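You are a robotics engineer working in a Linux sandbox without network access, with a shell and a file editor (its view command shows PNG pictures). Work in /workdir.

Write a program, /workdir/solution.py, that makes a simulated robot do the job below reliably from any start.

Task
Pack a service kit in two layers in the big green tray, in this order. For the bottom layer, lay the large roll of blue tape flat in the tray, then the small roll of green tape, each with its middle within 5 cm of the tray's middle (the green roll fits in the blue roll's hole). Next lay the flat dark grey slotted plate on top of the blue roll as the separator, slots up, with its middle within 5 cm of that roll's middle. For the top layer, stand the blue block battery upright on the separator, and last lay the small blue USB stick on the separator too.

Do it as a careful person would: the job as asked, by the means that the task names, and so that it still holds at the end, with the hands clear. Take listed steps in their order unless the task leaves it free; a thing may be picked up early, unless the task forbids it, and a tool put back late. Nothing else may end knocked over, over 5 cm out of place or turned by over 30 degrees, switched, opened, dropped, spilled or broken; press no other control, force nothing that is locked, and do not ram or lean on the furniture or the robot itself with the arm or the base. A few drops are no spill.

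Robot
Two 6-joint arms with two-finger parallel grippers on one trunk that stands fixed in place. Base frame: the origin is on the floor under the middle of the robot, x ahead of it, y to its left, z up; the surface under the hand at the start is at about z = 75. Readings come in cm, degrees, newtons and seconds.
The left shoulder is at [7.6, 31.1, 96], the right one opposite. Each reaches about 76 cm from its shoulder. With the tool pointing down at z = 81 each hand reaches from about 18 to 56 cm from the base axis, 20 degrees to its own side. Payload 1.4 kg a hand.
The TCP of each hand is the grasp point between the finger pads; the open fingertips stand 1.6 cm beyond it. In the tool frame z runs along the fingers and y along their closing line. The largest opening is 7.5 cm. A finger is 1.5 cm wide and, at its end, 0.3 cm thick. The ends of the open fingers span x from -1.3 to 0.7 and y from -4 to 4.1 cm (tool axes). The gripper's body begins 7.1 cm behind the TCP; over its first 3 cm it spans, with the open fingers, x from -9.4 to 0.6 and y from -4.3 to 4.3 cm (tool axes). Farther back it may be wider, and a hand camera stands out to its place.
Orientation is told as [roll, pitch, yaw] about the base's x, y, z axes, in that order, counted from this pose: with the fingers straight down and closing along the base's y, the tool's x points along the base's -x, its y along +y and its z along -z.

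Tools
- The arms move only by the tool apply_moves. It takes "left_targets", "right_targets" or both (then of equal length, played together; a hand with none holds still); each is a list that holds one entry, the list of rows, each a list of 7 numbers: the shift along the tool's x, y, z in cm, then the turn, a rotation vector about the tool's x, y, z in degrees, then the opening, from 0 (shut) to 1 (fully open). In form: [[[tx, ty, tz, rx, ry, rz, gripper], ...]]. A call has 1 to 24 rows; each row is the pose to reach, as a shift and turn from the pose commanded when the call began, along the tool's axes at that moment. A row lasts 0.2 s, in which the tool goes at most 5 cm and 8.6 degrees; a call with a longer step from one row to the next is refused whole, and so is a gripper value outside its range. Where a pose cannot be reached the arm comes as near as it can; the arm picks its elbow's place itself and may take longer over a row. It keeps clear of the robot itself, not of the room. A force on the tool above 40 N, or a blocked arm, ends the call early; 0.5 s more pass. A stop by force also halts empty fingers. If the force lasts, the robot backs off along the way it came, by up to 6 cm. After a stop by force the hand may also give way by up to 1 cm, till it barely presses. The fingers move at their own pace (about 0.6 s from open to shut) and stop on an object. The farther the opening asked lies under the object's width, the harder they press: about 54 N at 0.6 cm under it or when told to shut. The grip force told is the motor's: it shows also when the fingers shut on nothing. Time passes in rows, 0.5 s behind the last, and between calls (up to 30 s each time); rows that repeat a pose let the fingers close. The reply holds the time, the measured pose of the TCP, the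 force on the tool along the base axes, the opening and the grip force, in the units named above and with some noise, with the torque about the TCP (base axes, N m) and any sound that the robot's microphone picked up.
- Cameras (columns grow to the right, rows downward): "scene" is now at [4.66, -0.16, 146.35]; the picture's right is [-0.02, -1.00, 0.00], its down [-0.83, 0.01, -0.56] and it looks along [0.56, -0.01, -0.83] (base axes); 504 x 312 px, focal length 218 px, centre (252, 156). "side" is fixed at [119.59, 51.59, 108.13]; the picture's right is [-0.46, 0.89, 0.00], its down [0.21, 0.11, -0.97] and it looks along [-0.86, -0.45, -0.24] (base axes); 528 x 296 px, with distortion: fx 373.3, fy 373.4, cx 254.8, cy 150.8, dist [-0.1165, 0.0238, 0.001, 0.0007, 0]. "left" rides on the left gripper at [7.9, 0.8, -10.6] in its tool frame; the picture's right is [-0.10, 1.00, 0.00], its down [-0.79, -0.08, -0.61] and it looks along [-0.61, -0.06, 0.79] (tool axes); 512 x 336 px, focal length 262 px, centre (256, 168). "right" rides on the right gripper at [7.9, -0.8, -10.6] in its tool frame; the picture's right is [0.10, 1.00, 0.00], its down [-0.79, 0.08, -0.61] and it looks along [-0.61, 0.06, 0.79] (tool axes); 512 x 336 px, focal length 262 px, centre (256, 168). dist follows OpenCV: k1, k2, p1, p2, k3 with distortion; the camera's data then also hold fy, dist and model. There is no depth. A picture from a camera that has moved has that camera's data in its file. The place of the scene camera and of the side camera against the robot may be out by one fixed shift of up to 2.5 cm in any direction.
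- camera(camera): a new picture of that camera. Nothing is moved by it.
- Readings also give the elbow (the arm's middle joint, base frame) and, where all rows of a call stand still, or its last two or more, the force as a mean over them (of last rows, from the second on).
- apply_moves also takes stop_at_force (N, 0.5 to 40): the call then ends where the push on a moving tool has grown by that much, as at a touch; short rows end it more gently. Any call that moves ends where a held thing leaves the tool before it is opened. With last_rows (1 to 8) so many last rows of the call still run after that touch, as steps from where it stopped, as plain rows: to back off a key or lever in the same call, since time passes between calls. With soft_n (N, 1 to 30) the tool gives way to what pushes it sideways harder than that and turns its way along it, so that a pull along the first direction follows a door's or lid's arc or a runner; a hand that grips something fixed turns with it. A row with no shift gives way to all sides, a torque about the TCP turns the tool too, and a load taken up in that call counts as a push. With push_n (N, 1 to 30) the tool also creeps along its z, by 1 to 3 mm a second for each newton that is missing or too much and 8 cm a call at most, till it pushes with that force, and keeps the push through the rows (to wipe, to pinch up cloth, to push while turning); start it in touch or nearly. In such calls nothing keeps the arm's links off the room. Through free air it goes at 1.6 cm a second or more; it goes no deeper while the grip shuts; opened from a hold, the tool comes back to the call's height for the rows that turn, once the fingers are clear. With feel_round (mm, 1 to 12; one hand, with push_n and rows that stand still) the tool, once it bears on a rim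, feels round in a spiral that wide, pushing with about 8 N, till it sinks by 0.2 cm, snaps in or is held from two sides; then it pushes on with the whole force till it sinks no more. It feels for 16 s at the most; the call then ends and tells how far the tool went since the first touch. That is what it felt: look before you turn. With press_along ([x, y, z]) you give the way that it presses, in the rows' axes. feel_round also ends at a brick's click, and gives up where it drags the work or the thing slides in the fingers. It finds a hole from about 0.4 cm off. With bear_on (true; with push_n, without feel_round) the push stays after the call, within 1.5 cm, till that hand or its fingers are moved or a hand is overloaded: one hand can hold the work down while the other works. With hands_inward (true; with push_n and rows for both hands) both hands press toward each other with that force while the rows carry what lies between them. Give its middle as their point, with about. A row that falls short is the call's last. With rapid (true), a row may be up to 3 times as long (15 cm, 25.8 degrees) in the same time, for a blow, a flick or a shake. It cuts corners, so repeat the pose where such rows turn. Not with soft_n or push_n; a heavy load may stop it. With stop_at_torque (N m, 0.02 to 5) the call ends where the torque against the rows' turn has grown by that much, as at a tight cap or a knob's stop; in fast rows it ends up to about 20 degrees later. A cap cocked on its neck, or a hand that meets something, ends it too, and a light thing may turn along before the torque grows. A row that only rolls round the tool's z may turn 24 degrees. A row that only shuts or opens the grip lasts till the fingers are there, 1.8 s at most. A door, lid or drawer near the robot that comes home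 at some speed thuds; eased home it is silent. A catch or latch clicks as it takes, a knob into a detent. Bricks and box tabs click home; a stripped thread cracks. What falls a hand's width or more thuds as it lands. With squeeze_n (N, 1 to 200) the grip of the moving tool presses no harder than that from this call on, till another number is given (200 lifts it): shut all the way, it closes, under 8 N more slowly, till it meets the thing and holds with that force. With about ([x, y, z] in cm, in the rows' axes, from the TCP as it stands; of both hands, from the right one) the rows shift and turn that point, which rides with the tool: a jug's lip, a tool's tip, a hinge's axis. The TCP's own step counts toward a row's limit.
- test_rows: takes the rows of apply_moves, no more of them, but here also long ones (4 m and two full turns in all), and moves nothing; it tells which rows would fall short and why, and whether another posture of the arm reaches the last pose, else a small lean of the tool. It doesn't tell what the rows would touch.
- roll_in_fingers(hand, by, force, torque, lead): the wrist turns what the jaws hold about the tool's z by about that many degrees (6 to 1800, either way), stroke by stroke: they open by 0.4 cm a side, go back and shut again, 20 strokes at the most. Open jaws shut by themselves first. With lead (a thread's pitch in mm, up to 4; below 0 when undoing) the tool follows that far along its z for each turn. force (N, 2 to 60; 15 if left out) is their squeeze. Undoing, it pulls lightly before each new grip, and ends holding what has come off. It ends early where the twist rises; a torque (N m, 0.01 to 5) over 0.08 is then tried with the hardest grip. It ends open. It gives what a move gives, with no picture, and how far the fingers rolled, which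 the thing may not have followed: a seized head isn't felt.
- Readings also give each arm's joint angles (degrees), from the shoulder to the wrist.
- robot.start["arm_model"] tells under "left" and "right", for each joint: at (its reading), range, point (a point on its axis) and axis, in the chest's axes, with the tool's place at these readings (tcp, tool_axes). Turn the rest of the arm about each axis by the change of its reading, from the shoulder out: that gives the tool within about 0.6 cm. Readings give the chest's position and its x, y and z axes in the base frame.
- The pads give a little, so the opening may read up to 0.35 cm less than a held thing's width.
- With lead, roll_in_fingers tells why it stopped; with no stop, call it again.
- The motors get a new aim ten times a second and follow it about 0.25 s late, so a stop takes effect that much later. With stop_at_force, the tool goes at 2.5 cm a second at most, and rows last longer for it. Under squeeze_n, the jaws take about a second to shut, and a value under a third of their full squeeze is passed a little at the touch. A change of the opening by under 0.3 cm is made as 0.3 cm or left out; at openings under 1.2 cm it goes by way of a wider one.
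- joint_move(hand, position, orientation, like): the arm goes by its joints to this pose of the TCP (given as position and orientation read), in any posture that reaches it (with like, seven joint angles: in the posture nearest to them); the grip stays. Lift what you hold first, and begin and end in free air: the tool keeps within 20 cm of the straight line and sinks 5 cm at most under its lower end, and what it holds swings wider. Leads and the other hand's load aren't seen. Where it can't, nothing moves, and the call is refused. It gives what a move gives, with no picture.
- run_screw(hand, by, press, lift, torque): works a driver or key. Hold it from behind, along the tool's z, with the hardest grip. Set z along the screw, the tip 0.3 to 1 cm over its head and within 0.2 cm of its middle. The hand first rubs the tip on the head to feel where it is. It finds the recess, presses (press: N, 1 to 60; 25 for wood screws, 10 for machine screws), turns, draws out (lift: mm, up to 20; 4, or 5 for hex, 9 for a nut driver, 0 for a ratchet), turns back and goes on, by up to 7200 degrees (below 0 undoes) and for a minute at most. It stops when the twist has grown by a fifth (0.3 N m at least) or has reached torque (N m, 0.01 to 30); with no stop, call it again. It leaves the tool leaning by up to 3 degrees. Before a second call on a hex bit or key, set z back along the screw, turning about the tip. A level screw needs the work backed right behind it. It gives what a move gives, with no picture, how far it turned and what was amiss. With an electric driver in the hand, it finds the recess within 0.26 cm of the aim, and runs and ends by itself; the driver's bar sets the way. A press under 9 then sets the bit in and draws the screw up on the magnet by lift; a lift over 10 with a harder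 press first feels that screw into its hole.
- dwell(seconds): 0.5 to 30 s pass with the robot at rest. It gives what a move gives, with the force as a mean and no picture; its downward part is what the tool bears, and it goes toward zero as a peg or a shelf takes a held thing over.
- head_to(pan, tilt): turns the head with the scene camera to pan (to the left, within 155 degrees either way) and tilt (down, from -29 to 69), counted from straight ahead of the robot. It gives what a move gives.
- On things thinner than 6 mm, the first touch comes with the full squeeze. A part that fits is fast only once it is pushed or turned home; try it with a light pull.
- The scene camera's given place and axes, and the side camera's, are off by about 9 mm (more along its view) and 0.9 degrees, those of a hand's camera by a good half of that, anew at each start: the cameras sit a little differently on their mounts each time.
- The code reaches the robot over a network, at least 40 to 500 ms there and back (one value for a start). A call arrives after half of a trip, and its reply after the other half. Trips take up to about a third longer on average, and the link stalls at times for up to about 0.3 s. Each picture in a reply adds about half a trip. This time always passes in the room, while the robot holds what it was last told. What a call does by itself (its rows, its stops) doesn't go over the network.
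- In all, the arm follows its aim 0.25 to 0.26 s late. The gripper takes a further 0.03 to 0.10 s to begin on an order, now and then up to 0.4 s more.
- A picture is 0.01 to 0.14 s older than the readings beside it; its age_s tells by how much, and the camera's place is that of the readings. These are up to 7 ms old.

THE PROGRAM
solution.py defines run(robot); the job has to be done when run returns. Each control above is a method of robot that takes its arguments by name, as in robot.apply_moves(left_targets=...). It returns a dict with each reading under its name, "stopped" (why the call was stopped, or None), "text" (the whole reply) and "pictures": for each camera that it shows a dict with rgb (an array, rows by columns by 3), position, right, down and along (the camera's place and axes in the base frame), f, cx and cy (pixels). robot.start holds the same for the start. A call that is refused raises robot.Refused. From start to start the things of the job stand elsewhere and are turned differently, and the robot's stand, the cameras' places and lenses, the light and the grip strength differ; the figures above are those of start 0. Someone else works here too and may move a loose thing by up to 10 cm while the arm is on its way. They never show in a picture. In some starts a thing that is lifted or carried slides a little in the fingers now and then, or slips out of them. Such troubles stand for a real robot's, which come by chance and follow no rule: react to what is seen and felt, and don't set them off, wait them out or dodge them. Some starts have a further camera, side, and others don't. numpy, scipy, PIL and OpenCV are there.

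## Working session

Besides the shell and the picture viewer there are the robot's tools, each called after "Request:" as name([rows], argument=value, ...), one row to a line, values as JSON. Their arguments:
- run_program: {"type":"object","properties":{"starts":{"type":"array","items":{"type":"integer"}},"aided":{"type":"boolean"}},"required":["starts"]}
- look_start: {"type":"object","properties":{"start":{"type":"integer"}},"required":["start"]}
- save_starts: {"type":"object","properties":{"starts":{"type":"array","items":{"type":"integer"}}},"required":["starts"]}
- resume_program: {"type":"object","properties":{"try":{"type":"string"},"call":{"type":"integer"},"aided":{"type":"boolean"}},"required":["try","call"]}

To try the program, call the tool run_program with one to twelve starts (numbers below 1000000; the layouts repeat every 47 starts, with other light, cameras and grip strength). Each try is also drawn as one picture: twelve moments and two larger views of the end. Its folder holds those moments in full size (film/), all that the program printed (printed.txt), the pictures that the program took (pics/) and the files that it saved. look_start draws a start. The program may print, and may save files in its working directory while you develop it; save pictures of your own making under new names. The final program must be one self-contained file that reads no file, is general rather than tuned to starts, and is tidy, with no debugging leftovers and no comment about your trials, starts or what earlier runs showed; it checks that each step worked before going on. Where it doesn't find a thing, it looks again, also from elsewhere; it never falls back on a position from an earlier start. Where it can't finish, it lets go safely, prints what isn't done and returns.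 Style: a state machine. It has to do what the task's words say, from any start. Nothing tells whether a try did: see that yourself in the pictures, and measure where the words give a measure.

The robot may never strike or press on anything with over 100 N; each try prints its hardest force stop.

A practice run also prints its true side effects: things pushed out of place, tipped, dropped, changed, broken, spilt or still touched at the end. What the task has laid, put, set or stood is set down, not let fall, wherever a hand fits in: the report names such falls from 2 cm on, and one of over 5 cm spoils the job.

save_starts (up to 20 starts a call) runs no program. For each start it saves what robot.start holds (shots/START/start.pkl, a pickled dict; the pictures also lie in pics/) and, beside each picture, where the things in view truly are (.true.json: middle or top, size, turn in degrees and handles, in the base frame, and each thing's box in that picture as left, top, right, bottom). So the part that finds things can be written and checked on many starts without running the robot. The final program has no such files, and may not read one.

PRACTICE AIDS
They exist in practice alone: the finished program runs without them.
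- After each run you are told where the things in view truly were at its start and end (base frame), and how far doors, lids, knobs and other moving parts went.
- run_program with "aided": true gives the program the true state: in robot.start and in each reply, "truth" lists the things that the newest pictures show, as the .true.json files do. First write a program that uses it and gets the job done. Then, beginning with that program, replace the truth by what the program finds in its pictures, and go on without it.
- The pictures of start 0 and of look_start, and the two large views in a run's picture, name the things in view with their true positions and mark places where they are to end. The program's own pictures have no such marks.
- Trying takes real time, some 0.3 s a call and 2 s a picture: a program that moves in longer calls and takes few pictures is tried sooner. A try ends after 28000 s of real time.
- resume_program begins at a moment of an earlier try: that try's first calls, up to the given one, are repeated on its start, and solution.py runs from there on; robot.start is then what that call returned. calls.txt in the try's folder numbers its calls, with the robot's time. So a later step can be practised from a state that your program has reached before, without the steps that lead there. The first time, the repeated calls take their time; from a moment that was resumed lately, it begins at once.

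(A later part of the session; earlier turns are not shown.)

```bash
cd /workdir && cat src/d_search.py src/e_arm.py
```

```text
# ---------------------------------------------------------------------------- things on the bench

# How far a guess may be off: the turn about x, y and z, and the shift along them.
RESTING, TUMBLED = np.array([0, 0, 20, 3, 3, 0]), np.array([15, 15, 20, 3, 3, 2])
GRIPPED, SLID = np.array([1.2, 1.2, 3, 0.4, 0.4, 0.2]), np.array([8, 8, 8, 0.7, 0.7, 0.5])
WORK_AREA = shift(50, 0, BENCH), 62
ROBOT_BEAM = np.array([3.0, 0.0, 86.0]), np.array([10.0, 40.0, 3.0])


def pick_pixels(image, pixels):
    """Values of an image at some pixels; beyond the picture those of its border."""
    column, row = np.moveaxis(np.clip(np.round(pixels), 0, np.array(image.shape[::-1]) - 1).astype(int), -1, 0)
    return image[row, column]


class ColourMatch:
    """Tells how much more of a shape's colour lies inside its outline than around it."""

    def __init__(self, view, shape):
        self.view, self.shape = view, shape
        evidence = np.where(view.clear, shape.evidence(view.rgb), 0.3)
        self.evidence = np.pad(evidence[1:-1, 1:-1], 1, constant_values=0.3)

    def scores(self, poses):
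        view, shape = self.view, self.shape
        scores = np.zeros(len(poses))
        likely = pick_pixels(self.evidence, view.project(apply(poses, shape.probes[1::4]))).mean(1) > 0.32
        poses, rays = poses[likely], circle(24)[:, :2]
        hull = view.project(apply(poses, shape.hull))
        middle = hull.mean(1, keepdims=True)
        extent = ((hull - middle) @ rays.T).max(1)
        margin = 1 + shape.step * view.focal / view.depth(poses[:, None, :3, 3])
        around = np.hstack([middle + (extent + times * margin)[..., None] * rays for times in (1, 2)])
        inside = view.project(apply(poses, shape.probes))
        scores[likely] = pick_pixels(self.evidence, inside).mean(1) - pick_pixels(self.evidence, around).mean(1)
        return scores

    def best(self, stacks, count, spacing, by_turn):
        """The best of some stacks of poses, leaving out those that are much like a better one."""
        poses = np.concatenate([stack[self.scores(stack) > 0.15] for stack in stacks])
        poses, guesses = poses[np.argsort(-self.scores(poses))], []
        while len(poses) and len(guesses) < count:
            guesses.append(poses[0])
            turned = abs((poses[0, :3, :3] * poses[:, :3, :3]).sum(1)).min(1) < 0.9
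            poses = poses[(apart(poses, poses[0]) > spacing) | (turned & by_turn)]
        return guesses


def best_fit(view, shape, trials, standard, calibrate):
    """The most convincing fit, or None. A trial is a guess, its spread and a handicap."""
    colour, best, best_merit = ColourMatch(view, shape), None, standard.merit
    for guess, spread, handicap in trials:
        result = fit(view, shape, guess, spread, calibrate)
        surprise = result.errors @ inverse(view.doubt) @ result.errors
        merit = result.support + colour.scores(result.pose[None])[0] / 2 - surprise / 100 - handicap
        plausible = shape.has_tint(view.colours(apply(result.pose[None], shape.probes)))
        if merit > best_merit and result.support > standard.support and result.seen > standard.seen and plausible:
            best, best_merit = result, merit
    return best


@dataclass(eq=False)
class Thing:
    name: str
    shape: Shape
    base: "Thing" = None  # the thing by which its place is set
    pose: np.ndarray = None  # None while it isn't known
    handled: bool = False  # once it was gripped it may lie any way up
    set_down: bool = False  # whether it was set down with care where it is now
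    packed: bool = False
    attempts: int = 0
    tried: list = field(default_factory=list)  # the tool poses with which it was to be gripped

    def __eq__(self, other):
        """A copy with another pose still is the same thing."""
        return isinstance(other, Thing) and self.name == other.name

    def corners(self, margin=0.0):
        return apply(self.pose, box_points(self.shape.half + margin))


class Bench:
    """The things of the job, where they are and where they belong."""

    def __init__(self):
        self.tray = Thing("green tray", TRAY)
        self.blue = Thing("blue roll", BLUE_ROLL, self.tray)
        self.green = Thing("green roll", GREEN_ROLL, self.blue)
        self.plate = Thing("slotted plate", PLATE, self.blue)
        self.battery = Thing("battery", BATTERY, self.plate)
        self.stick = Thing("USB stick", STICK, self.plate)
        self.kit = [self.blue, self.green, self.plate, self.battery, self.stick]
        self.overview = self.strange = None

    def known(self, *but):
        return [thing for thing in [self.tray] + self.kit if thing.pose is not None and thing not in but]

    @property
    def safe_height(self):
        tops = [thing.corners()[:, 2].max() for thing in self.known()]
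        return max(tops + [BENCH + 2 * TRAY.half[2]]) + 2.5

    def distance(self, points, *but):
        """How far points are from the known things and the robot's stand."""
        distances = [thing.shape.distance(apply(inverse(thing.pose), points)) for thing in self.known(*but)]
        return np.min(distances + [outside(abs(points - ROBOT_BEAM[0]) - ROBOT_BEAM[1])], 0)

    def floor(self, thing, spots):
        """The height on which a thing would rest at some spots."""
        points = spots[:, None] + 0.7 * thing.shape.half[:2].min() * circle(8)
        tops = [other.pose[2, 3] + other.shape.top(apply(inverse(other.pose), points)).max(1)
                for other in takewhile(lambda lower: lower != thing, [self.tray] + self.kit)
                if other.shape.large and (other.packed or other is self.tray)]
        return np.max(tops + [np.full(len(spots), BENCH)], 0)

    def below(self, thing, pose):
        """A pose levelled and moved straight down to where the thing would rest."""
        pose = levelled(pose)
        return shift(z=self.floor(thing, pose[None, :3, 3])[0] - apply(pose, thing.shape.hull)[:, 2].min()) @ pose

    def hidden(self, thing, poses, eyes):
        """The share of a thing that other things hide, for some poses of it or some points of view."""
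        corners = apply(poses, thing.shape.hull[::len(thing.shape.hull) // 8]) + 0.2 * Z
        sight = corners + np.arange(0.5, 12, 0.5)[:, None, None, None] * unit(eyes[..., None, :] - corners)
        return (self.distance(sight, thing) < 0).any(0).mean(1)

    def in_sight(self, view, thing, poses):
        """Whether a thing would be plain to see at each of some poses."""
        pixels = view.project(apply(poses, box_points(thing.shape.half + 2 * (X + Y))))
        framed = pick_pixels(np.pad(view.clear, 1), pixels + 1).all(1)
        return framed & (self.hidden(thing, poses, view.camera[:3, 3]) == 0)

    def note_clutter(self, view):
        """Remember where the head's view shows something other than the bench and known things."""
        self.overview = view.copy()
        self.overview.clear &= cv2.dilate(np.uint8(~is_green(view.rgb)), np.ones((3, 3), np.uint8))
        for thing in self.known():
            self.overview.hide(thing.corners())

    def in_clutter(self, points):
        """Whether points may lie in some other thing that stands on the bench."""
        view, feet = self.overview, points * [1, 1, 0] + BENCH * Z
        inside = [pick_pixels(view.clear, view.project(part)) > 0 for part in (points - 0.5 * Z, feet)]
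        return np.all(inside, 0) & (points[..., 2] < BENCH + 6)

    def lattice(self, thing, spot, radius, step):
        """Points around a pose and not far from an arm on which a thing may rest."""
        steps = np.arange(-radius, radius, step)
        spots = spot[:3, 3] * [1, 1, 0] + grid(steps, steps, [BENCH]).T
        spots = spots[(spots[:, 0] > 15) & (np.min([length(spots - base) for base in ARM_BASE.values()], 0) < 78)]
        spots[:, 2] = self.floor(thing, spots)
        return spots

    def guesses(self, view, thing, spot, radius, count, spacing=3, by_turn=True):
        """Likely resting poses of a thing around a pose, by its colour."""
        shape = thing.shape
        spots = self.lattice(thing, spot, radius, max(shape.step, radius / 100))
        turns = [shape.resting(attitude, yaw)
                 for attitude in shape.attitudes[:None if thing.handled else 1] for yaw in shape.yaws]
        moves = shift(*spots.T) - np.eye(4)
        return ColourMatch(view, shape).best((moves + way for way in turns), count, spacing, by_turn)

    def spots(self, view, thing):
        """Where to look for a thing: where it was, where its colour shows, where it would be hidden, anywhere."""
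        likely = [] if thing.pose is None else [thing.pose]
        last_seen = (likely + [self.tray.pose])[0]
        likely += self.guesses(self.mask(view, thing), thing, *WORK_AREA, count=5, spacing=7, by_turn=False)
        points = self.lattice(thing, *WORK_AREA, step=4)
        on_bench = pick_pixels(is_green(view.rgb), view.project(points))
        rest = shift(*points[np.where(points[:, 2] > BENCH, thing.handled, on_bench)].T) @ shift(z=thing.shape.half[2])
        return np.array(likely + list(rest[np.argsort(apart(rest, last_seen) + 30 * self.in_sight(view, thing, rest))]))

    def search(self, view, thing, spot, radius, standard, count=6):
        """The pose of a thing at or around some pose, or None. The view learns from it."""
        shape, masked = thing.shape, self.mask(view, thing)
        guesses = self.guesses(masked, thing, spot, radius, count) + [self.below(thing, spot)]
        trials = [(guess, RESTING, 0.05 * (upright_axis(guess) @ upright_axis(spot) == 0)) for guess in guesses]
        if thing.handled:
            trials += [(guess, TUMBLED, handicap + 0.12) for guess, _, handicap in trials + [(spot, None, 0)]]
        found = best_fit(masked, shape, trials, standard, calibrate=True)
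        if not found:
            return None
        view.learn(found)
        poses = shape.likenesses(found.pose)
        return poses[(poses[:, :3, :3] * spot[:3, :3]).sum((1, 2)).argmax()]

    def locate(self, view, thing, spot, radius, count=6):
        """Look for a thing at and around a pose. Where it is found, its pose is taken over."""
        pose = self.search(view, thing, spot, radius, thing.shape.standard, count)
        if pose is not None:
            thing.pose = thing.shape.right_way_round(view, pose)
        return pose is not None

    def confirm(self, view, thing):
        """Measure a thing again by as much of it as is in view. Tells whether it has stayed put."""
        before = thing.pose
        self.hide_walls(view, before)
        pose = self.search(view, thing, before, 2.5, LENIENT)
        if pose is None:
            return fit(view, thing.shape, before, np.zeros(6), calibrate=False).seen < LENIENT.seen + 0.1
        thing.pose, change = pose, difference(before, pose)
        return length(change[:3]) < 15 and length(change[3:]) < 1.8

    def hide_walls(self, view, pose):
        """Take those walls of the tray out of a view that stand between the camera and a pose."""
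        for wall in TRAY.walls_between(*apply(inverse(self.tray.pose), [view.camera[:3, 3], pose[:3, 3]])):
            view.hide(apply(self.tray.pose, wall), 4)

    def mask(self, view, thing):
        """The view without what shows of packed things that this one might be mistaken for."""
        view = view.copy()
        for other in self.known(thing):
            if other.packed and not other.shape.large:
                view.hide(other.corners(0.3))
        if self.plate.packed and not thing.shape.large:
            view.clear[view.covered(apply(self.blue.pose, BLUE_ROLL.hull)) & ~view.covered(self.plate.corners())] = 0
        return view

    def places(self, thing):
        """Poses in which a thing may be packed, and the cost of each."""
        base, rise = thing.base.pose, thing.base.shape.half[2] + thing.shape.half[2]
        spins = turn(Z, np.arange(0, 360, 15))
        if thing == self.blue:
            towards = (ARM_BASE["right"] - base[:3, 3]) * [1, 1, 0]
            nearer = shift(*unit(towards) * np.clip(length(towards) - 50, 0, 2.5))
            return nearer @ base @ shift(z=TRAY.floor + BLUE_ROLL.half[2]) @ spins, 0.0
        if thing == self.green:
            return base @ shift(z=GREEN_ROLL.half[2] - BLUE_ROLL.half[2]) @ spins, 0.0
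        if thing == self.plate:
            poses = base @ shift(z=rise) @ turn(Z, np.arange(0, 360, 7.5))
            room = TRAY.distance(apply(inverse(self.tray.pose) @ poses, PLATE.hull)).min(1)
            askew = wrap(bearing(poses[:, :3, 0]) - bearing(base[:3, 3] - ARM_BASE["right"]), 180)
            return poses, np.where(room > 1.2, np.maximum(2.5 - room, 0) ** 2 + abs(askew) / 20, np.inf)
        if thing == self.battery:
            x, y, yaw = grid((-3, -1.5, 0, 1.5, 3), PLATE.ribs[2:4], np.arange(0, 360, 30))
            poses = base @ shift(x, y, rise) @ turn(Z, yaw)
            farther = length(poses[:, :3, 3] - ARM_BASE["right"]) - length(base[:3, 3] - ARM_BASE["right"])
            costs = 1 - 0.3 * farther + abs(wrap(yaw, 90)) / 100
        else:
            x, y, yaw = grid((-2.5, 0, 2.5), 1.75 * np.arange(-3, 4), np.arange(0, 360, 22.5))
            poses = base @ shift(x, y, rise) @ turn(Z, yaw) @ shift(*-STICK.middle)
            crossing, on_rib = abs(wrap(yaw, 180)), y % 3.5 > 1
            room = BATTERY.distance(apply(inverse(self.battery.pose) @ poses, box_points(STICK.half, (6, 2, 1))))
            steady = np.where(on_rib, crossing == 0, crossing > 40) & (room.min(1) > 0.8)
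            poses, costs = poses[steady], 0.8 * ramp(crossing[steady], 70, 0)
        return poses, costs + 2 * np.maximum(apart(poses, self.blue.pose) - 3.5, 0)

    def blocked(self, thing, points, margin):
        """Whether something else is near any point, for each of some sets of points."""
        return ((self.distance(points, thing) < margin) | self.in_clutter(points)).any(-1)

    def spare_places(self, arm, thing, attitude):
        """Poses on free parts of the bench where a thing is easy to grip anew, and the cost of each."""
        way, far, yaw = grid(np.arange(-40, 41, 10), (28, 34, 40, 46), np.arange(0, 360, 30))
        spots = shift(*arm.base[:2], BENCH) @ turn(Z, way) @ shift(x=far)
        around = apply(spots, box_points((X + Y) * (thing.shape.half.max() + 2), (7, 7, 1)) + Z)
        free = ~self.blocked(thing, around, 1) & (self.floor(thing, spots[:, :3, 3]) == BENCH)
        costs = abs(wrap(yaw, 180)) / 30 + abs(far - 38) / 20 + abs(way) / 100
        return (spots @ thing.shape.resting(attitude, yaw))[free], costs[free]

    def in_place(self, thing):
        """Whether a thing lies as the job asks, with some room for error."""
        if not thing.set_down or tilt(thing.pose) > 8:
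            return False
        x, y, z = (inverse(thing.base.pose) @ thing.pose)[:3, 3]
        if thing in (self.blue, self.green):
            low = thing.pose[2, 3] - thing.shape.half[2] < BENCH + 1
            return low and apart(thing.pose, self.tray.pose) < 4.5 and (thing == self.blue or np.hypot(x, y) < 1.3)
        on_top = abs(z - thing.shape.half[2] - thing.base.shape.half[2]) < 0.9
        if thing == self.plate:
            return on_top and np.hypot(x, y) < 2.5
        return on_top and abs(x) < 5 and abs(y) < 8


# ------------------------------------------------------------------------------------ the robot

class Setback(Exception):
    """A step did not work out."""


class Arm:
    """One arm with its gripper and camera.

    Poses that go in and out are true ones. The readings differ from them by offsets of the
    joints, which the camera's pictures reveal bit by bit.
    """

    def __init__(self, robot, side):
        self.robot, self.side, self.base = robot, side, ARM_BASE[side]
        mirror = MIRROR[side]
        self.rest = shift(26, -42 * mirror, 100) @ hand_pose(-25 * mirror, 0)
        self.calibration = Calibration(spread=[0.3, 0.3, 0.5, 2.2, 1.2, 2.2, 0.15],
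                                       drift=[0, 0, 0, 0.35, 0.45, 0.1, 0.3])
        self.zeroed = jacobian(side, shift(42, -30 * mirror, 85) @ DOWN)[3:]
        mount = shift(7.95, -0.79 * mirror, -10.63) @ turn(Z, 90 - 5.6 * mirror) @ turn(X, -37.75)
        self.note(robot.start)
        self.aim, self.opening = self.reading, FULL_OPENING
        view = View(robot.start["pictures"][side], mount, Calibration([0.4, 0.4, 0.4, 0.5, 0.5, 0.5]))
        self.mount = fit(view, Fingers(self.width), np.eye(4), np.zeros(6)).camera
        self.camera_body = np.vstack([np.linspace([1, 0, -12], [7, 0, -11], 6),
                                      apply(self.mount, box_points([1.2, 1.2, 1.2], (3, 3, 3)) - Z)])

    def note(self, reply):
        self.reading = shift(*reply[f"{self.side}_position"])
        self.reading[:3, :3] = Rotation.from_euler("xyz", reply[f"{self.side}_orientation"], degrees=True).as_matrix()
        self.reading = self.reading @ DOWN
        self.width = reply[f"{self.side}_grip_width"]
        self.elbow = np.array(reply[f"{self.side}_elbow"])

    def offsets(self):
        """The joints' offsets, and the shift with which the readings are right ahead of the arm."""
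        joints, sag = np.split(self.calibration.errors, [6])
        return joints, shift(*(sag * Z - self.zeroed @ joints))

    @property
    def tool(self):
        joints, moved = self.offsets()
        return moved @ tool_at(self.side, joints_for(self.side, self.reading)[0] + joints)

    def joints(self, tools):
        """Joint readings for true tool poses, and the reach that is left over."""
        offsets, moved = self.offsets()
        joints, reach = joints_for(self.side, inverse(moved) @ tools)
        return joints - offsets, reach

    def slack(self, tools):
        """Roughly how far tool poses lie inside what the arm can reach."""
        joints, reach = self.joints(tools)
        to_limit = np.minimum(joints - JOINT_RANGE[:, 0], JOINT_RANGE[:, 1] - joints).min(-1)
        return np.minimum(reach, to_limit / 4)

    def check_reach(self, tool):
        if self.slack(tool) < -0.4:
            raise Setback(f"the {self.side} arm does not reach there")

    def outline(self, opening):
        """Points on fingers, gripper and camera in the tool frame, for one opening or a stack."""
        line = np.vstack([np.linspace(*pair, 4) for side in (FINGER_FRONT, FINGER_BACK) for pair in zip(side, side[1:])])
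        fingers = [finger_points(line, opening, sign) for sign in (-1, 1)]
        rigid = np.vstack([GRIPPER_BODY, self.camera_body])
        return np.concatenate(fingers + [np.broadcast_to(rigid, np.shape(opening) + rigid.shape)], -2)

    def pause(self):
        """Wait till the arm has stopped swaying."""
        self.note(self.robot.dwell(seconds=0.8))

    def view(self):
        self.pause()
        tool = self.tool
        effect = np.c_[jacobian(self.side, self.reading), np.eye(6)[:, 5]]
        effect[3:, :6] -= self.zeroed
        picture = self.robot.camera(camera=self.side)["pictures"][self.side]
        view = View(picture, tool @ self.mount, self.calibration, effect, tool[:3, 3])
        for sign in (-1, 1):
            view.hide(apply(tool, finger_points(np.vstack([FINGER_FRONT, FINGER_BACK]), self.width, sign)))
        view.hide(apply(tool, box_points([5, 6, 0.5]) + [-4.4, 0, -7.1]))
        return view

    def follow(self, aims, **options):
        """Send poses, given as the readings count them, as rows."""
        for first in range(0, len(aims), 24):
            part = aims[first:first + 24]
            steps = [difference(np.eye(4), inverse(self.aim) @ aim) for aim in part]
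            rows = [[*step[3:].tolist(), *step[:3].tolist(), float(self.opening / FULL_OPENING)] for step in steps]
            reply = self.robot.apply_moves(**{f"{self.side}_targets": [rows]}, **options)
            self.note(reply)
            miss = difference(self.reading, part[-1])
            astray = length(miss[:3]) > 10 or length(miss[3:]) > 4.5
            trouble = reply["stopped"] or astray and "it does not follow its aim"
            self.aim = self.reading if trouble or "out of reach" in reply["text"] else part[-1]
            if trouble:
                raise Setback(f"the {self.side} arm: {trouble}")

    def trace(self, aims, pace):
        """Go along a path of aims, starting and ending gently, by up to pace cm a row."""
        aims = np.concatenate([self.aim[None], aims])
        steps = np.array([difference(*pair) for pair in zip(aims, aims[1:])])
        rows = np.cumsum(np.r_[0, np.maximum(length(steps[:, 3:]), length(steps[:, :3]) / 2) / pace + 1e-6])
        progress = np.sin(np.linspace(0, np.pi / 2, 2 + int(rows[-1] * np.pi / 2))[1:]) ** 2
        marks = np.interp(progress * rows[-1], rows, np.arange(len(aims))) - 1e-9
        self.follow([nudge(steps[int(k)] * (k % 1), aims[int(k), :3, 3]) @ aims[int(k)] for k in marks] + [aims[-1]])

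    def glide(self, tools, pace=2.0):
        """Go straight to a pose, or through a stack of poses."""
        self.trace(tool_at(self.side, self.joints(tools.reshape(-1, 4, 4))[0]), pace)

    def raised(self, tools, points, height):
        """Tool poses lifted till some points of theirs are at a height, and drawn in to stay in reach."""
        tools = shift(z=np.maximum(height - apply(tools, points)[..., 2].min(-1), 0)) @ tools
        inward = unit((self.base - tools[..., :3, 3]) * [1, 1, 0])
        return shift(*(inward.T * 1.1 * np.maximum(1 - self.joints(tools)[1], 0))) @ tools

    def travel(self, goal, height, cargo=np.empty((0, 3))):
        """Rise, swing over by the joints with hand and cargo above a height, and go down to a pose."""
        self.check_reach(goal)
        points = np.vstack([self.outline(self.width), cargo])
        ends = self.raised(np.array([self.tool, goal]), points, height)
        if ends[0, 2, 3] > self.tool[2, 3] + 0.5:
            self.glide(ends[0])
        way = tool_at(self.side, np.linspace(*self.joints(ends)[0], 16) + self.offsets()[0])
        self.glide(self.raised(self.offsets()[1] @ way[1:], points, height), pace=3.8)
        if ends[1, 2, 3] > goal[2, 3]:
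            self.glide(goal)

    def settle(self, goal, tolerance=0.12):
        """Bring the tool to a pose nearby by aiming beyond it as far as the soft joints fall short."""
        self.check_reach(goal)
        for attempt in range(5):
            miss = difference(self.tool, goal)
            if length(miss[3:] * [1, 1, 0.6]) < tolerance and length(miss[:3]) < 1.2:
                break
            aim = nudge(miss * (0.8 if attempt else 1), self.aim[:3, 3]) @ self.aim
            beyond = aim[:3, 3] - self.reading[:3, 3] - miss[3:]
            self.trace((shift(*(np.clip(beyond, -1.8, 1.8) - beyond)) @ aim)[None], pace=1.0)
        if length((goal - self.tool)[:3, 3]) > 0.9:
            raise Setback(f"the {self.side} hand is held up")

    def touch_down(self, goal, beyond=1.2):
        """Lower the tool along the vertical through a pose till it stalls; tells how far above it."""
        heights = [self.tool[2, 3]]
        while heights[-1] > goal[2, 3] - beyond:
            aside = np.clip(0.4 * (goal - self.tool)[:2, 3], -0.08, 0.08)
            self.follow([shift(*aside, -0.2) @ self.aim])
            heights.append(self.tool[2, 3])
            past_friction = len(heights) > 3 and heights[0] - heights[-1] > 0.15 or len(heights) > 8
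            patience = 2 if heights[-1] < goal[2, 3] + 0.5 else 5
            if past_friction and heights[-patience - 1:][0] - heights[-1] < 0.12:
                break
        return heights[-1] - goal[2, 3]

    def grip(self, opening, **options):
        self.opening = min(opening, FULL_OPENING)
        self.follow([self.aim] * 4, **options)


class Head:
    def __init__(self, robot, arms):
        self.robot, self.arms = robot, arms
        self.calibration = Calibration([0.7, 0.7, 0.7, 1.5, 1.5, 1.5])
        self.pan, self.aligned = None, False

    def align(self, error):
        """Shift the camera by its last unknown error, and keep it there."""
        errors = self.calibration.errors + np.r_[0, 0, 0, error]
        self.calibration = Calibration(np.full(6, 0.01))
        self.calibration.errors, self.aligned = errors, True

    def view(self, pan=0):
        if pan != self.pan:
            self.robot.head_to(pan=pan, tilt=54)
            self.pan = pan
        picture = self.robot.camera(camera="scene")["pictures"]["scene"]
        camera = np.eye(4)
        camera[:3] = np.transpose([picture[key] for key in ("right", "down", "along", "position")])
        view = View(picture, nudge(self.calibration.errors, camera[:3, 3]) @ camera, self.calibration)
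        for arm in self.arms:
            wrist = apply(arm.tool, [[-FINGER_OFFSET, 0, -8], [-FINGER_OFFSET, 0, -HAND_LINK - WRIST_LINK]])
            joints = np.vstack([wrist, arm.elbow, arm.base])
            for link in zip(joints, joints[1:]):
                view.hide(np.vstack([end + box_points([3, 3, 3]) for end in link]))
            for part in np.split(apply(arm.tool, arm.outline(arm.width)), [-len(arm.camera_body)]):
                view.hide(part)
        return view
```

```bash
cd /workdir && cat src/f_plan.py
```

```text
# ------------------------------------------------------------------------------------- planning

@dataclass
class Move:
    grip: Grips
    place: np.ndarray  # where the thing goes, in its base's frame if it has one
    base: Thing = None
    cost: float = 0.0

    @property
    def goal(self):
        return self.base.pose @ self.place if self.base else self.place


@dataclass
class Stroke:
    start: np.ndarray  # the tool's pose
    drag: np.ndarray  # the shift that it makes from there
    cost: float


def cheapest(*choices):
    return min(filter(None, choices), key=lambda choice: choice.cost, default=None)


def tool_costs(bench, arm, tools, openings, *ignored):
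    """How awkward each tool pose is; infinite where it's out of reach or the hand would bump."""
    slack = np.minimum(arm.slack(tools), arm.slack(shift(z=9) @ tools) + 1.2)
    costs, fine = np.full(len(tools), np.inf), slack > 0.5
    tools, outline = tools[fine], arm.outline(np.broadcast_to(openings, fine.shape)[fine])
    points = apply(tools, outline)
    over_bench = np.where(outline[..., 2] < -3, points[..., 2] - BENCH, np.inf)
    room = np.minimum(bench.distance(points, *ignored), over_bench - 0.5).min(1)
    cramped = np.where(room > 0.25, np.maximum(2 - room, 0) ** 2, np.inf) + np.sqrt(bench.in_clutter(points).sum(1))
    strained = np.maximum(1.5 - slack[fine], 0) + abs(arm.joints(tools)[0][:, 4:] - [90, 0]).sum(1) / 150
    line_of_sight = apply(tools, np.linspace(arm.mount[:3, 3], FINGERTIP * Z, 14))
    costs[fine] = cramped + strained + 1.5 * (bench.distance(line_of_sight, *ignored) < 0.2).any(1)
    return costs


def repeat_costs(thing, tools):
    """Costs that keep tool poses from being tried on a thing over and over."""
    return sum(1.5 * (abs(tools - tried) < [0.25, 0.25, 0.25, 2.5]).all((1, 2)) for tried in thing.tried)


def best_pairing(bench, arm, thing, grips, places, place_costs, base):
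    """The handiest of all moves that some grips and places make, or None."""
    grip, place = grid(np.arange(len(grips.cost)), np.arange(len(places))).astype(int)
    tools = places[place] @ grips.hold[grip]
    costs = grips.cost[grip] + np.broadcast_to(place_costs, len(places))[place]
    chosen = np.argsort(costs + 3 * np.maximum(1.5 - arm.slack(tools), 0))[:3000]
    grip, place = grip[chosen], place[chosen]
    costs = costs[chosen] + tool_costs(bench, arm, tools[chosen], grips[grip].width + 1, thing, base, bench.green)
    if not np.isfinite(costs).any():
        return None
    best = costs.argmin()
    return Move(grips[grip[best]], inverse(base.pose if base else np.eye(4)) @ places[place[best]], base, costs[best])


def plan_move(bench, arm, thing):
    """The handiest move into the kit, or to a spare place if that saves much trouble, or None."""
    grips = thing.shape.grips(thing.pose)
    tools = thing.pose @ grips.approach
    grips.cost += tool_costs(bench, arm, tools, grips.opening, thing) + repeat_costs(thing, tools)
    grips = grips[np.argsort(grips.cost)[:np.isfinite(grips.cost).sum()]]
    grips = grips[np.sort(np.unique(grips.hold.round(2), axis=0, return_index=True)[1])[:250]]
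    move = best_pairing(bench, arm, thing, grips, *bench.places(thing), thing.base)
    for attitude, detour in zip(thing.shape.attitudes, (4, 8, 8)):
        if not move or move.cost > grips.cost[0] + detour:
            places, costs = bench.spare_places(arm, thing, attitude)
            move = cheapest(move, best_pairing(bench, arm, thing, grips, places, costs + detour, None))
    return move


def plan_tug(bench, arm, thing, way):
    """The handiest stroke in which the shut fingertips drag a thing one way, or None.

    Its cost includes that of the move which is possible afterwards.
    """
    aside, lean, roll = grid(np.arange(-45, 46, 15), np.arange(0, 66, 5), np.arange(-90, 91, 30))
    hands = hand_pose(bearing(thing.pose[:3, 3] - arm.base) + aside, lean) @ turn(Z, roll) @ shift(z=-FINGERTIP)
    solid = apply(thing.pose, thing.shape.solid)
    ray = solid[length(solid - arm.base).argmin()] - np.outer(np.arange(0, 25, 0.2), way)
    x, y, _ = ray[(thing.shape.distance(apply(inverse(thing.pose), ray)) > 0.9).argmax()]
    starts = shift(x, y, thing.corners()[:, 2].min() + 0.5) @ hands
    drags = shift(*np.outer(way, np.linspace(0, 5.5, 4)))
    costs = np.max([tool_costs(bench, arm, drag @ starts, 0.0, thing) for drag in drags], 0) / 2
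    costs += repeat_costs(thing, starts) + lean / 100
    moved = replace(thing, pose=drags[-1] @ thing.pose)
    outline = apply(moved.pose, thing.shape.hull)
    if not np.isfinite(costs).any() or bench.distance(outline, thing).min() < 0.5:
        return None
    later = plan_move(bench, arm, moved)
    costs += later.cost if later else length(moved.pose[:3, 3] - arm.base) / 5
    costs += np.ptp(outline[:, 2]) + 2 * bench.in_clutter(outline + Z).any()
    return Stroke(starts[costs.argmin()], drags[-1], costs.min())


def plan_look(bench, arm, thing, pose, swing=0.0):
    """A tool pose from which the hand's camera has a free view of a thing at some pose."""
    target = pose[:3, 3]
    aside, lean, higher = grid(np.arange(-90, 91, 15), np.arange(-10, 46, 5), (0, 3, 6))
    turns = hand_pose(bearing(target - arm.base) + aside, lean)
    rays = turns[:, :3, :3] @ unit(np.array([-0.42, 0, 1]))
    eyes = target + rays / rays[:, 2:] * (17 + 0.9 * thing.shape.half.max() + higher[:, None])
    tools = shift(*(eyes - turns[:, :3, :3] @ arm.mount[:3, 3]).T) @ turns
    points = apply(tools, arm.outline(FULL_OPENING))
    too_low = np.maximum(bench.safe_height + 1.5 - points[..., 2].min(1), 2 - bench.distance(points).min(1))
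    costs = (abs(aside - swing) / 45 + abs(lean - 10) / 15 + higher / 4 + 8 * bench.hidden(thing, pose, eyes)
             + 20 * np.maximum(too_low, 0) + 20 * np.maximum(0.8 - arm.slack(tools), 0))
    return arm.raised(tools[costs.argmin()], arm.outline(FULL_OPENING), bench.safe_height)
```

```bash
cd /workdir && cat src/g_job.py
```

```text
# -------------------------------------------------------------------------------- state machine

MOST_ATTEMPTS = 14  # for each thing


class State(Enum):
    SURVEY = auto()
    INSPECT = auto()
    PLAN = auto()
    TUG = auto()
    GRASP = auto()
    CARRY = auto()
    SET_DOWN = auto()
    VERIFY = auto()
    RECOVER = auto()
    FINISH = auto()
    DONE = auto()


class Job:
    """Each state is a method of the same name that returns the next state or raises a Setback."""

    def __init__(self, robot):
        self.robot = robot
        self.arms = [Arm(robot, side) for side in MIRROR]
        self.head = Head(robot, self.arms)
        self.bench = Bench()
        self.arm, self.thing = self.arms[0], self.bench.kit[0]
        self.spots = []  # poses at which the thing is still to be looked for
        self.moves = []  # the move under way, and those to fall back on with the thing in hand
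        self.stroke = None  # the tug under way
        self.held = None  # the thing's pose in the tool frame while it is gripped

    def run(self):
        state = State.SURVEY
        while state is not State.DONE:
            try:
                state = getattr(self, state.name.lower())()
            except (Setback, self.robot.Refused) as trouble:
                print(f"{self.thing.name}, {state.name.lower()}: {trouble}")
                state = State.DONE if state is State.FINISH else State.RECOVER
        for thing in self.bench.kit:
            if not thing.packed:
                print(f"Not done: the {thing.name} is not packed.")

    def survey(self):
        """With the arms aside, check the tray and what is in it, and find likely places of the next thing."""
        bench = self.bench
        self.thing.attempts += 1
        if self.thing.attempts > MOST_ATTEMPTS:
            return State.FINISH
        self.park(*self.arms)
        view = self.find_tray()
        for thing in bench.kit:
            seen = copy(thing)
            if thing.shape.large and bench.locate(view, seen, *((thing.pose, 14) if thing.packed else WORK_AREA)):
                if not thing.packed or apart(seen.pose, thing.pose) > 2.5:
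                    thing.pose, thing.packed = seen.pose, False
        bench.note_clutter(view)
        for thing in bench.kit:
            thing.packed = thing.packed and bench.in_place(thing)
            if not thing.packed:
                self.thing, self.spots = thing, bench.spots(view, thing)
                return State.INSPECT
        return State.FINISH

    def inspect(self):
        """Measure the thing from close by at the next likely place."""
        if len(self.spots) == 0:
            self.thing.attempts += 3
            raise Setback("it is not to be found")
        bench, thing, spot, self.spots = self.bench, self.thing, self.spots[0], self.spots[1:]
        self.take_arm(self.arms_near(spot)[0])
        view = self.look_at(spot)
        if not bench.locate(view, thing, spot, 15):
            searched = np.where(bench.in_sight(view, thing, self.spots), 12, 1.5 + thing.shape.half.max())
            thing.pose, self.spots = None, self.spots[apart(self.spots, spot) > searched]
            return State.INSPECT
        if apart(thing.pose, spot) > 4 and not bench.locate(self.look_at(thing.pose), thing, thing.pose, 4):
            return State.INSPECT
        if not self.head.aligned:
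            self.align_head()
        bench.overview.hide(thing.corners(0.5))
        thing.packed = bench.in_place(thing)
        return State.SURVEY if thing.packed else State.PLAN

    def plan(self):
        thing = self.thing
        for arm in self.arms_near(thing.pose):
            choice = plan_move(self.bench, arm, thing)
            if not choice or choice.cost > 5:
                choice = cheapest(choice, *(plan_tug(self.bench, arm, thing, way) for way in circle(12)))
            if choice:
                break
        else:
            raise Setback("there is no way to get at it")
        self.take_arm(arm)
        if isinstance(choice, Stroke):
            self.stroke = choice
            return State.TUG
        self.moves = [choice, choice, Move(choice.grip, thing.pose)]
        return State.GRASP

    def tug(self):
        """Drag a thing that is hard to grip where it lies."""
        arm, thing, stroke = self.arm, self.thing, self.stroke
        thing.tried.append(stroke.start)
        planned, arm.opening = thing.pose, 0.0
        self.hover(shift(z=3) @ stroke.start)
        start = shift(*(thing.pose - planned)[:3, 3]) @ stroke.start
        arm.settle(shift(z=1) @ start, tolerance=0.2)
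        if arm.touch_down(start) > 1:
            raise Setback("the fingers do not get down to it")
        arm.trace([shift(z=-0.1) @ stroke.drag @ arm.aim], pace=0.6)
        thing.pose = stroke.drag @ thing.pose
        return State.SURVEY

    def grasp(self):
        arm, thing, grip = self.arm, self.thing, self.moves[0].grip
        thing.tried.append(thing.pose @ grip.approach)
        arm.opening = grip.opening
        self.hover(shift(z=grip.depth + 1.8) @ thing.pose @ grip.approach)
        goal = thing.pose @ grip.approach
        arm.settle(shift(z=grip.depth + 0.7) @ goal, tolerance=0.25)
        if thing.shape.thin:
            arm.settle(shift(z=0.5) @ goal, tolerance=0.2)
            arm.touch_down(goal)
        else:
            arm.settle(goal, tolerance=0.2)
        arm.grip(0)
        if abs(arm.width - grip.width) > 0.9:
            arm.grip(grip.opening)
            raise Setback("the fingers did not get hold of it")
        self.held = inverse(shift(z=arm.tool[2, 3] - goal[2, 3]) @ thing.pose @ grip.hold) @ thing.pose
        thing.pose, thing.handled, thing.set_down = None, True, False
        return State.CARRY

    def carry(self):
        above = shift(z=self.rim_height() + 2.8) @ self.moves[0].goal @ inverse(self.held)
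        self.arm.travel(above, self.bench.safe_height, apply(self.held, self.thing.shape.hull))
        return State.SET_DOWN

    def set_down(self):
        for above, base_in_view in ((1.2, True), (0.6, False)):
            goal = self.sight_place(base_in_view)
            self.arm.settle(shift(z=self.rim_height() + above) @ goal)
        if abs(self.arm.touch_down(goal)) > 1.1:
            raise Setback("it does not come to rest at the height of its place")
        self.let_go()
        return State.VERIFY

    def verify(self):
        """Look whether the thing lies as it should, and whether the others of its layer still do."""
        bench, thing = self.bench, self.thing
        view = self.look_at(thing.pose)
        layer = bench.kit[:2] if thing in bench.kit[:2] else bench.kit[2:]
        for other in layer:
            if other is thing or other.packed and self.moves[0].base:
                before = other.pose
                found = bench.locate(view, other, before, 8)
                other.packed = found and apart(other.pose, before) < 1.2 and bench.in_place(other)
        if self.moves[0].base and not thing.packed:
            raise Setback("it is not seen to lie as it should")
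        return State.SURVEY

    def recover(self):
        """Go on with a thing that is still in hand; else note where it fell and begin anew."""
        if self.held is None:
            return State.SURVEY
        self.arm.pause()
        if self.arm.width < 0.6:
            self.thing.pose, self.held = self.bench.below(self.thing, self.arm.tool @ self.held), None
            return State.SURVEY
        self.moves = self.moves[1:]
        if self.moves:
            return State.CARRY
        try:
            self.arm.touch_down(self.bench.below(self.thing, self.arm.tool @ self.held) @ inverse(self.held))
        finally:
            self.let_go()
        return State.SURVEY

    def finish(self):
        self.park(*self.arms)
        return State.DONE

    def arms_near(self, pose):
        """The arms, the handier one for a place first."""
        return sorted(self.arms, key=lambda arm: (max(length(pose[:3, 3] - arm.base), 60), arm is not self.arm))

    def park(self, *arms):
        for arm in arms:
            if length((arm.tool - arm.rest)[:3, 3]) > 4:
                arm.travel(arm.rest, self.bench.safe_height)

    def take_arm(self, arm):
        self.arm = arm
        self.park(*(other for other in self.arms if other is not arm))

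    def look_at(self, pose):
        """A view of the thing at some pose, from another side with each attempt."""
        arm, swing = self.arm, (0, 45, -45)[self.thing.attempts % 3]
        arm.travel(plan_look(self.bench, arm, self.thing, pose, swing), self.bench.safe_height)
        if arm.opening < FULL_OPENING:
            arm.grip(FULL_OPENING)
        return arm.view()

    def hover(self, tool):
        """Go to a pose just over the thing and measure it once more from there."""
        self.arm.travel(tool, self.bench.safe_height)
        if not self.bench.confirm(self.arm.view(), self.thing):
            raise Setback("it is no longer where it was")

    def rim_height(self):
        """How far the held thing has to be let down inside another."""
        return 2 * BLUE_ROLL.half[2] if self.thing is self.bench.green and self.moves[0].base else 0.0

    def sight_place(self, base_in_view):
        """Measure how the thing sits in the hand and where its base is; gives the tool's goal."""
        bench, arm, shape, move = self.bench, self.arm, self.thing.shape, self.moves[0]
        view = arm.view()
        if arm.width < 0.6:
            raise Setback("it has slipped out")
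        expected = arm.tool @ self.held
        trials = [(expected, GRIPPED, 0)] + [(shift(z=-drop) @ expected, SLID, 0.08) for drop in (0, 0.7, 1.4, 2.1)]
        found = best_fit(view, shape, trials, IN_HAND, calibrate=False)
        if found:
            self.held = inverse(arm.tool) @ found.pose
        view.hide(apply(arm.tool @ self.held, shape.hull), 4)
        if move.base and self.thing not in (bench.blue, bench.plate):
            before = move.base.pose
            bench.hide_walls(view, before)
            found = bench.locate(view, move.base, before, 12)
            if base_in_view and not found or apart(move.base.pose, before) > 2.5:
                raise Setback(f"the {move.base.name} is not where it was")
        room_for_finger = 0.42 * np.sign(self.held[1, 3]) * (self.rim_height() > 0)
        return move.goal @ inverse(self.held) @ shift(y=room_for_finger)

    def let_go(self):
        arm, thing = self.arm, self.thing
        thing.pose, thing.set_down, self.held = arm.tool @ self.held, True, None
        arm.grip(arm.width + (0.7 if thing is self.bench.green else 1.6))
        clear = arm.raised(arm.tool, arm.outline(arm.width), thing.corners()[:, 2].max() + 1.5)
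        arm.trace([shift(*(clear - arm.tool)[:3, 3]) @ arm.aim], pace=1.0)

    def find_tray(self):
        """Gives a view from the head with the tray in it. What is packed goes along if it has moved."""
        bench, before = self.bench, self.bench.tray.pose
        for pan in (0, 20, -20):
            view = self.head.view(pan)
            if bench.locate(view, bench.tray, WORK_AREA[0] if before is None else before, 40, count=12):
                break
        else:
            raise Setback("the tray is not to be seen")
        for thing in bench.known():
            if thing.packed and apart(carried := bench.tray.pose @ inverse(before) @ thing.pose, thing.pose) > 1:
                thing.pose = carried
        return view

    def align_head(self):
        """Correct the head camera's place by the thing that a hand's camera has just measured."""
        seen = copy(self.thing)
        if seen.shape.large and self.bench.locate(self.head.view(), seen, seen.pose, 6):
            error = (self.thing.pose - seen.pose)[:3, 3] * [1, 1, 0]
            self.head.align(error)
            self.bench.overview.camera = shift(*error) @ self.bench.overview.camera
            for thing in self.bench.known(self.thing):
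                thing.pose = thing.pose if thing.packed else shift(*error) @ thing.pose


def run(robot):
    Job(robot).run()
```

```bash
cd /workdir && cat src/z_dev.py devlib.py ed.py lg.sh
```

```text
# ---- DEV ONLY
import pickle as _pk, traceback as _tb, builtins as _b, time as _time
np.set_printoptions(precision=2, suppress=True, linewidth=220)
_L=[]; _REC=[]; _TR={}; _J=[None]; _N=[0]
_TN={'masking tape':'blue roll','insulating tape':'green roll','memory tray':'slotted plate','pass tray':'green tray','block battery':'battery','usb stick':'USB stick'}
def _log(*a): _L.append(f'[{_N[0]}] '+' '.join(f'{x:.2f}' if isinstance(x,float) else str(x) for x in a))
_P={}
def print(*a): _log('PRINT',*a); k=''.join(c for c in str(a[0]) if not c.isdigit()).replace('stopped: stopped in row','')[:90]; _P[k]=_P.get(k,0)+1
class _R:
    def __init__(s,r): s.r=r; s.start=r.start; s.Refused=r.Refused; s._t(r.start); _REC.append(('start',{},s._slim(r.start)))
    def _slim(s,r): return {k:v for k,v in r.items() if k not in('left','right','scene','side')}
    def _t(s,r):
        for t in r.get('truth') or []:
            if t['name'] in _TN: _TR[_TN[t['name']]]=t
    def __getattr__(s,n):
        def f(**k):
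            _N[0]+=1
            try: r=getattr(s.r,n)(**k)
            except s.Refused as e: _REC.append((n,k,str(e))); raise
            s._t(r); _REC.append((n,k,s._slim(r)))
            if r.get('stopped'): _log('STOP',r['stopped'],r['left_position'],r['right_position'],r['left_grip_width'],r['right_grip_width'])
            return r
        return f
def _cmp(name,P):
    t=_TR.get(name)
    if P is None: return 'None'
    return f"{P[:3,3]} yaw {bearing(P[:3,0]):.0f} tilt {tilt(P):.0f}"+(f" ERR {P[:3,3]-t['centre']} yaw {wrap(bearing(P[:3,0])-t['yaw']):.0f} truetilt {t.get('tilt')}" if t else '')
def _wrap(c,n,after):
    g=getattr(c,n) if isinstance(c,type) else c[n]
    def f(*a,**k):
        r=g(*a,**k); after(r,*a,**k); return r
    setattr(c,n,f) if isinstance(c,type) else c.__setitem__(n,f)
_F=[]; _DS=[]
def _keep(kind,v,name,g,radius):
    _DS.append(dict(radius=radius,n=_N[0],kind=kind,name=name,camera=v.camera.copy(),effect=v.effect,pivot=v.pivot,doubt=v.doubt.copy(),clear=np.packbits(v.clear),guesses=list(g),truth=dict(_TR),tool=_J[0].arm.tool,known={t.name:(t.pose,t.packed,t.handled) for t in [_J[0].bench.tray]+_J[0].bench.kit}))
def _before(c,n,before):
    g=getattr(c,n) if isinstance(c,type) else c[n]
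    def f(*a,**k):
        before(*a,**k); return g(*a,**k)
    setattr(c,n,f) if isinstance(c,type) else c.__setitem__(n,f)
_before(Bench,'search',lambda b,v,t,g,r,*a,**k:_keep('rest',v,t.name,[g],r))
_before(globals(),'best_fit',lambda v,sh,tr,*a,**k:k['calibrate'] or _keep('held',v,_J[0].thing.name,[tr[0][0]],0))
def _bf(r,v,sh,tr,*a,**k):
    _F[:]=[f'{r.support:.2f}/{r.seen:.1f}/{ColourMatch(v,sh).scores(r.pose[None])[0]:.2f}/{r.errors@inverse(v.doubt)@r.errors:.0f}' if r else 'none']
    if not k['calibrate']: _log('  heldfit',_F[0],*(['d',difference(tr[0][0],r.pose),_cmp(_J[0].thing.name,r.pose)] if r else []))
_wrap(globals(),'best_fit',_bf)
_wrap(Bench,'locate',lambda r,b,v,t,g,*a,**k:_log('  measure','head' if len(v.doubt)==6 else 'hand',t.name,r,_F[0],_cmp(t.name,t.pose) if r else g[:3,3]))
_wrap(Bench,'confirm',lambda r,b,v,t:_log('  confirm',t.name,r,_F[0],_cmp(t.name,t.pose)))
_pt=(lambda r,b,a,t:r and _log('  tug cost',float(r.cost),r.start[:3,3],r.drag[:3,3],'lean',float(180-tilt(r.start)),a.joints(r.start)[0]))
_wrap(Arm,'settle',lambda r,a,*x,**k:_log('  settle',(x[0]-a.tool)[:3,3]))
_wrap(Arm,'touch_down',lambda r,a,g,*x,**k:_log('  touch',difference(g,a.tool)))
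_wrap(Arm,'grip',lambda r,a,*x,**k:_log('  grip',float(a.opening),a.width))
def _pm(r,b,a,t,*x,**k):
    if r is None: return _log('  plan none')
    T=t.pose@r.grip.approach; _log('  plan',a.side,'cost',float(r.cost),'lean',float(180-tilt(T)),'w',float(r.grip.width),'open',float(r.grip.opening),'skew',float(length(difference(r.grip.approach,r.grip.hold)[:3])),'q',a.joints(T)[0],a.joints(r.goal@r.grip.hold)[0],'place',r.place[:3,3])
_wrap(Job,'plan',lambda r,j:_pm(j.moves[0],j.bench,j.arm,j.thing) if r is State.GRASP else _pt(j.stroke,j.bench,j.arm,j.thing))
def _state(n):
    g=getattr(Job,n)
    def f(s): _log(n.upper(),s.thing.name); return g(s)
    setattr(Job,n,f)
for _s in State:
    if _s is not State.DONE: _state(_s.name.lower())
def run(robot):
    t0=_time.process_time()
    try:
        _J[0]=Job(_R(robot)); _J[0].run()
        for a in _J[0].arms: _log('cal',a.calibration.errors)
        for t in _J[0].bench.known(): _log('final',t.name,_cmp(t.name,t.pose))
    except Exception: _log(_tb.format_exc()); _b.print('CRASH',_tb.format_exc()[-500:])
    finally:
        _b.print(' | '.join(f'{n}x {k}' for k,n in _P.items()))
        _log('cpu',_time.process_time()-t0)
        open('log.txt','w').write('\n'.join(_L)+'\n'); _pk.dump(_REC,open('rec.pkl','wb')); _pk.dump(_DS,open('ds.pkl','wb'))
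import glob,pickle,json,time
for f in sorted(glob.glob('src/[a-y]_*.py')): exec(compile(open(f).read(),f,'exec'))
from mont import mont
np.set_printoptions(precision=2,suppress=True,linewidth=200)
NAMES={'masking tape':BLUE_ROLL,'insulating tape':GREEN_ROLL,'memory tray':PLATE,'pass tray':TRAY,'block battery':BATTERY,'usb stick':STICK}
def truth(s):
    tr={t['name']:shift(*t['centre'])@turn(Z,t['yaw']) for f in glob.glob(f'shots/{s}/pics/000_*.true.json') for t in json.load(open(f))['things'] if t['name'] in NAMES}
    for n in tr: tr[n][2,3]=75+NAMES[n].half[2]
    return tr
def overlay(v,pairs,S=1.25):
    im=cv2.resize(np.clip(v.rgb*(.6+.4*v.clear[...,None]),0,255).astype(np.uint8)[:,:,::-1],None,fx=S,fy=S,interpolation=cv2.INTER_CUBIC)
    for sh,T in pairs:
        E=sh.edges((inverse(T)@v.camera)[:3,3],True); P,_,o,f=match_edges(v,E,T,2)
        for u,oo,ff in zip(v.project(P),o,f): cv2.circle(im,tuple((((u+.5)*S-.5)*16).astype(int)),12,(0,255,255) if ff and abs(oo)<1.3 else (0,0,255),-1,cv2.LINE_AA,4)
    return im
def _read(r,side):
    T=shift(*r[side+'_position']); T[:3,:3]=Rotation.from_euler('xyz',r[side+'_orientation'],degrees=True).as_matrix(); return T@DOWN
def _mount(side): return shift(7.95,-.79*MIRROR[side],-10.63)@turn(Z,90-5.6*MIRROR[side])@turn(X,-37.75)
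def _calib(pic,side):
    return fit(View(pic,_mount(side),Calibration([.4,.4,.4,.5,.5,.5])),Fingers(7.51),np.eye(4),np.zeros(6)).camera
def _jac(side,T):
    q=joints_for(side,T)[0]; T0=tool_at(side,q); return np.array([difference(T0,t) for t in tool_at(side,q+.1*np.eye(6))]).T*10
def _handview(pic,r,side,M,cal):
    T=_read(r,side); j=_jac(side,T); j[3:]-=_jac(side,shift(42,-30*MIRROR[side],85)@DOWN)[3:]; E=np.c_[j,np.eye(6)[:,3:]]
    T=nudge(E@cal.errors,T[:3,3])@T; v=View(pic,T@M,cal,E,T[:3,3])
    for sg in (-1,1): v.hide(apply(T,finger_points(np.vstack([FINGER_FRONT,FINGER_BACK]),r[side+'_grip_width'],sg)))
    v.hide(apply(T,box_points([5,6,.5])+[-4.4,0,-7.1]))
    return v
def _headview(pic):
    C=np.eye(4); C[:3]=np.array([pic[k] for k in('right','down','along','position')]).T
    return View(pic,C,Calibration([.7,.7,.7,1.5,1.5,1.5]))
SHAPE={'blue roll':BLUE_ROLL,'green roll':GREEN_ROLL,'slotted plate':PLATE,'green tray':TRAY,'battery':BATTERY,'USB stick':STICK}
def items(pattern,name=None,kind=None,cam='hand',ns=None):
    for d in sorted(glob.glob('runs/'+pattern)):
        try: ds=pickle.load(open(d+'/ds.pkl','rb'))
        except FileNotFoundError: continue
        rec=pickle.load(open(d+'/rec.pkl','rb')); last=None
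        for e in ds:
            if (name and e['name']!=name) or (kind and e['kind']!=kind) or (cam and (cam=='head')!=(len(e['doubt'])==6)) or (ns and e['n'] not in ns) or last==(e['n'],e['name'],e['kind']): continue
            last=(e['n'],e['name'],e['kind']); k=e['n']
            while not rec[k][2].get('pictures'): k-=1
            pic=list(rec[k][2]['pictures'].values())[0]; c=Calibration(np.ones(len(e['doubt']))); c.doubt=e["doubt"].copy(); c.drift*=0; c.doubt[-1,-1]+=.07*(len(c.doubt)==7 and d<"runs/009")
            v=View(pic,e['camera'],c,e['effect'],e['pivot']); v.clear=np.unpackbits(e['clear'])[:v.clear.size].reshape(v.clear.shape).copy()
            t=e['truth'].get(e['name']); e.setdefault('radius',15); e=dict(e,view=v,tag=f"{d[5:].replace('_start','.')}#{e['n']}",true=shift(*t['centre'])@turn(Z,t['yaw']) if t else None)
            b=Bench()
            for th in [b.tray]+b.kit: th.pose,th.packed,th.handled=e['known'][th.name]
            e['bench']=b; e['thing']=[th for th in [b.tray]+b.kit if th.name==e['name']][0]
            yield e
def zoom(v,sh,T,R=60,S=3):
    im=overlay(v,[(sh,T)],S); u=(np.clip(v.project(T[:3,3]),0,[511,335])*S).astype(int); r=int(R*S)
    return np.ascontiguousarray(np.pad(im,((r,r),(r,r),(0,0)))[u[1]:u[1]+2*r,u[0]:u[0]+2*r])
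def show(*pairs,cols=2,name=None,kind=None,cam='hand',S=1.25):
    ims=[];labs=[]
    for pat,ns in pairs:
        for e in items(pat,name,kind,cam,ns=ns):
            ims.append(overlay(e['view'],[(e['thing'].shape,e['guesses'][0])],S)); labs.append(e['tag']+' '+e['name'])
    mont(ims,'v/a.png',cols,1.0,labs)
def refit(e,standard=None,count=6):
    b,t,v=e['bench'],e['thing'],e['view']; m=b.mask(v,t); g=b.guesses(m,t,e['guesses'][0],e['radius'],count)
    tr=[(x,RESTING,0) for x in g+[b.below(t,e['guesses'][0])]]+([(x,TUMBLED,.12) for x in g+[e['guesses'][0]]] if t.handled else [])
    r=best_fit(m,t.shape,tr,standard or t.shape.standard,True)
    if r: r.colour=ColourMatch(m,t.shape).scores(r.pose[None])[0]; v.camera=r.camera
    return r
import glob
def rep(a,b,n=1):
    hits=[f for f in sorted(glob.glob('/workdir/src/*.py')) if a in open(f).read()]
    assert hits, 'NOT FOUND: '+a[:80]
    tot=sum(open(f).read().count(a) for f in hits); assert n==0 or tot==n,(tot,a[:80])
    for f in hits:
        s=open(f).read().replace(a,b); open(f,'w').write(s)
def between(a,b,new):
    hits=[f for f in sorted(glob.glob('/workdir/src/*.py')) if a in open(f).read()]; assert len(hits)==1,(hits,a)
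    s=open(hits[0]).read(); assert s.count(a)==1,a; i=s.index(a); j=s.index(b,i+len(a)) if b else len(s); open(hits[0],'w').write(s[:i]+new+s[j:])
#!/bin/bash
# lg.sh run start from-pattern [to-pattern]
sed -n "/$3/,/${4:-^NEVER}/p" runs/$1_start$2/log.txt | grep -v "measure head.*True\|grip 7.50" | sed 's/  */ /g' | cut -c1-210
```

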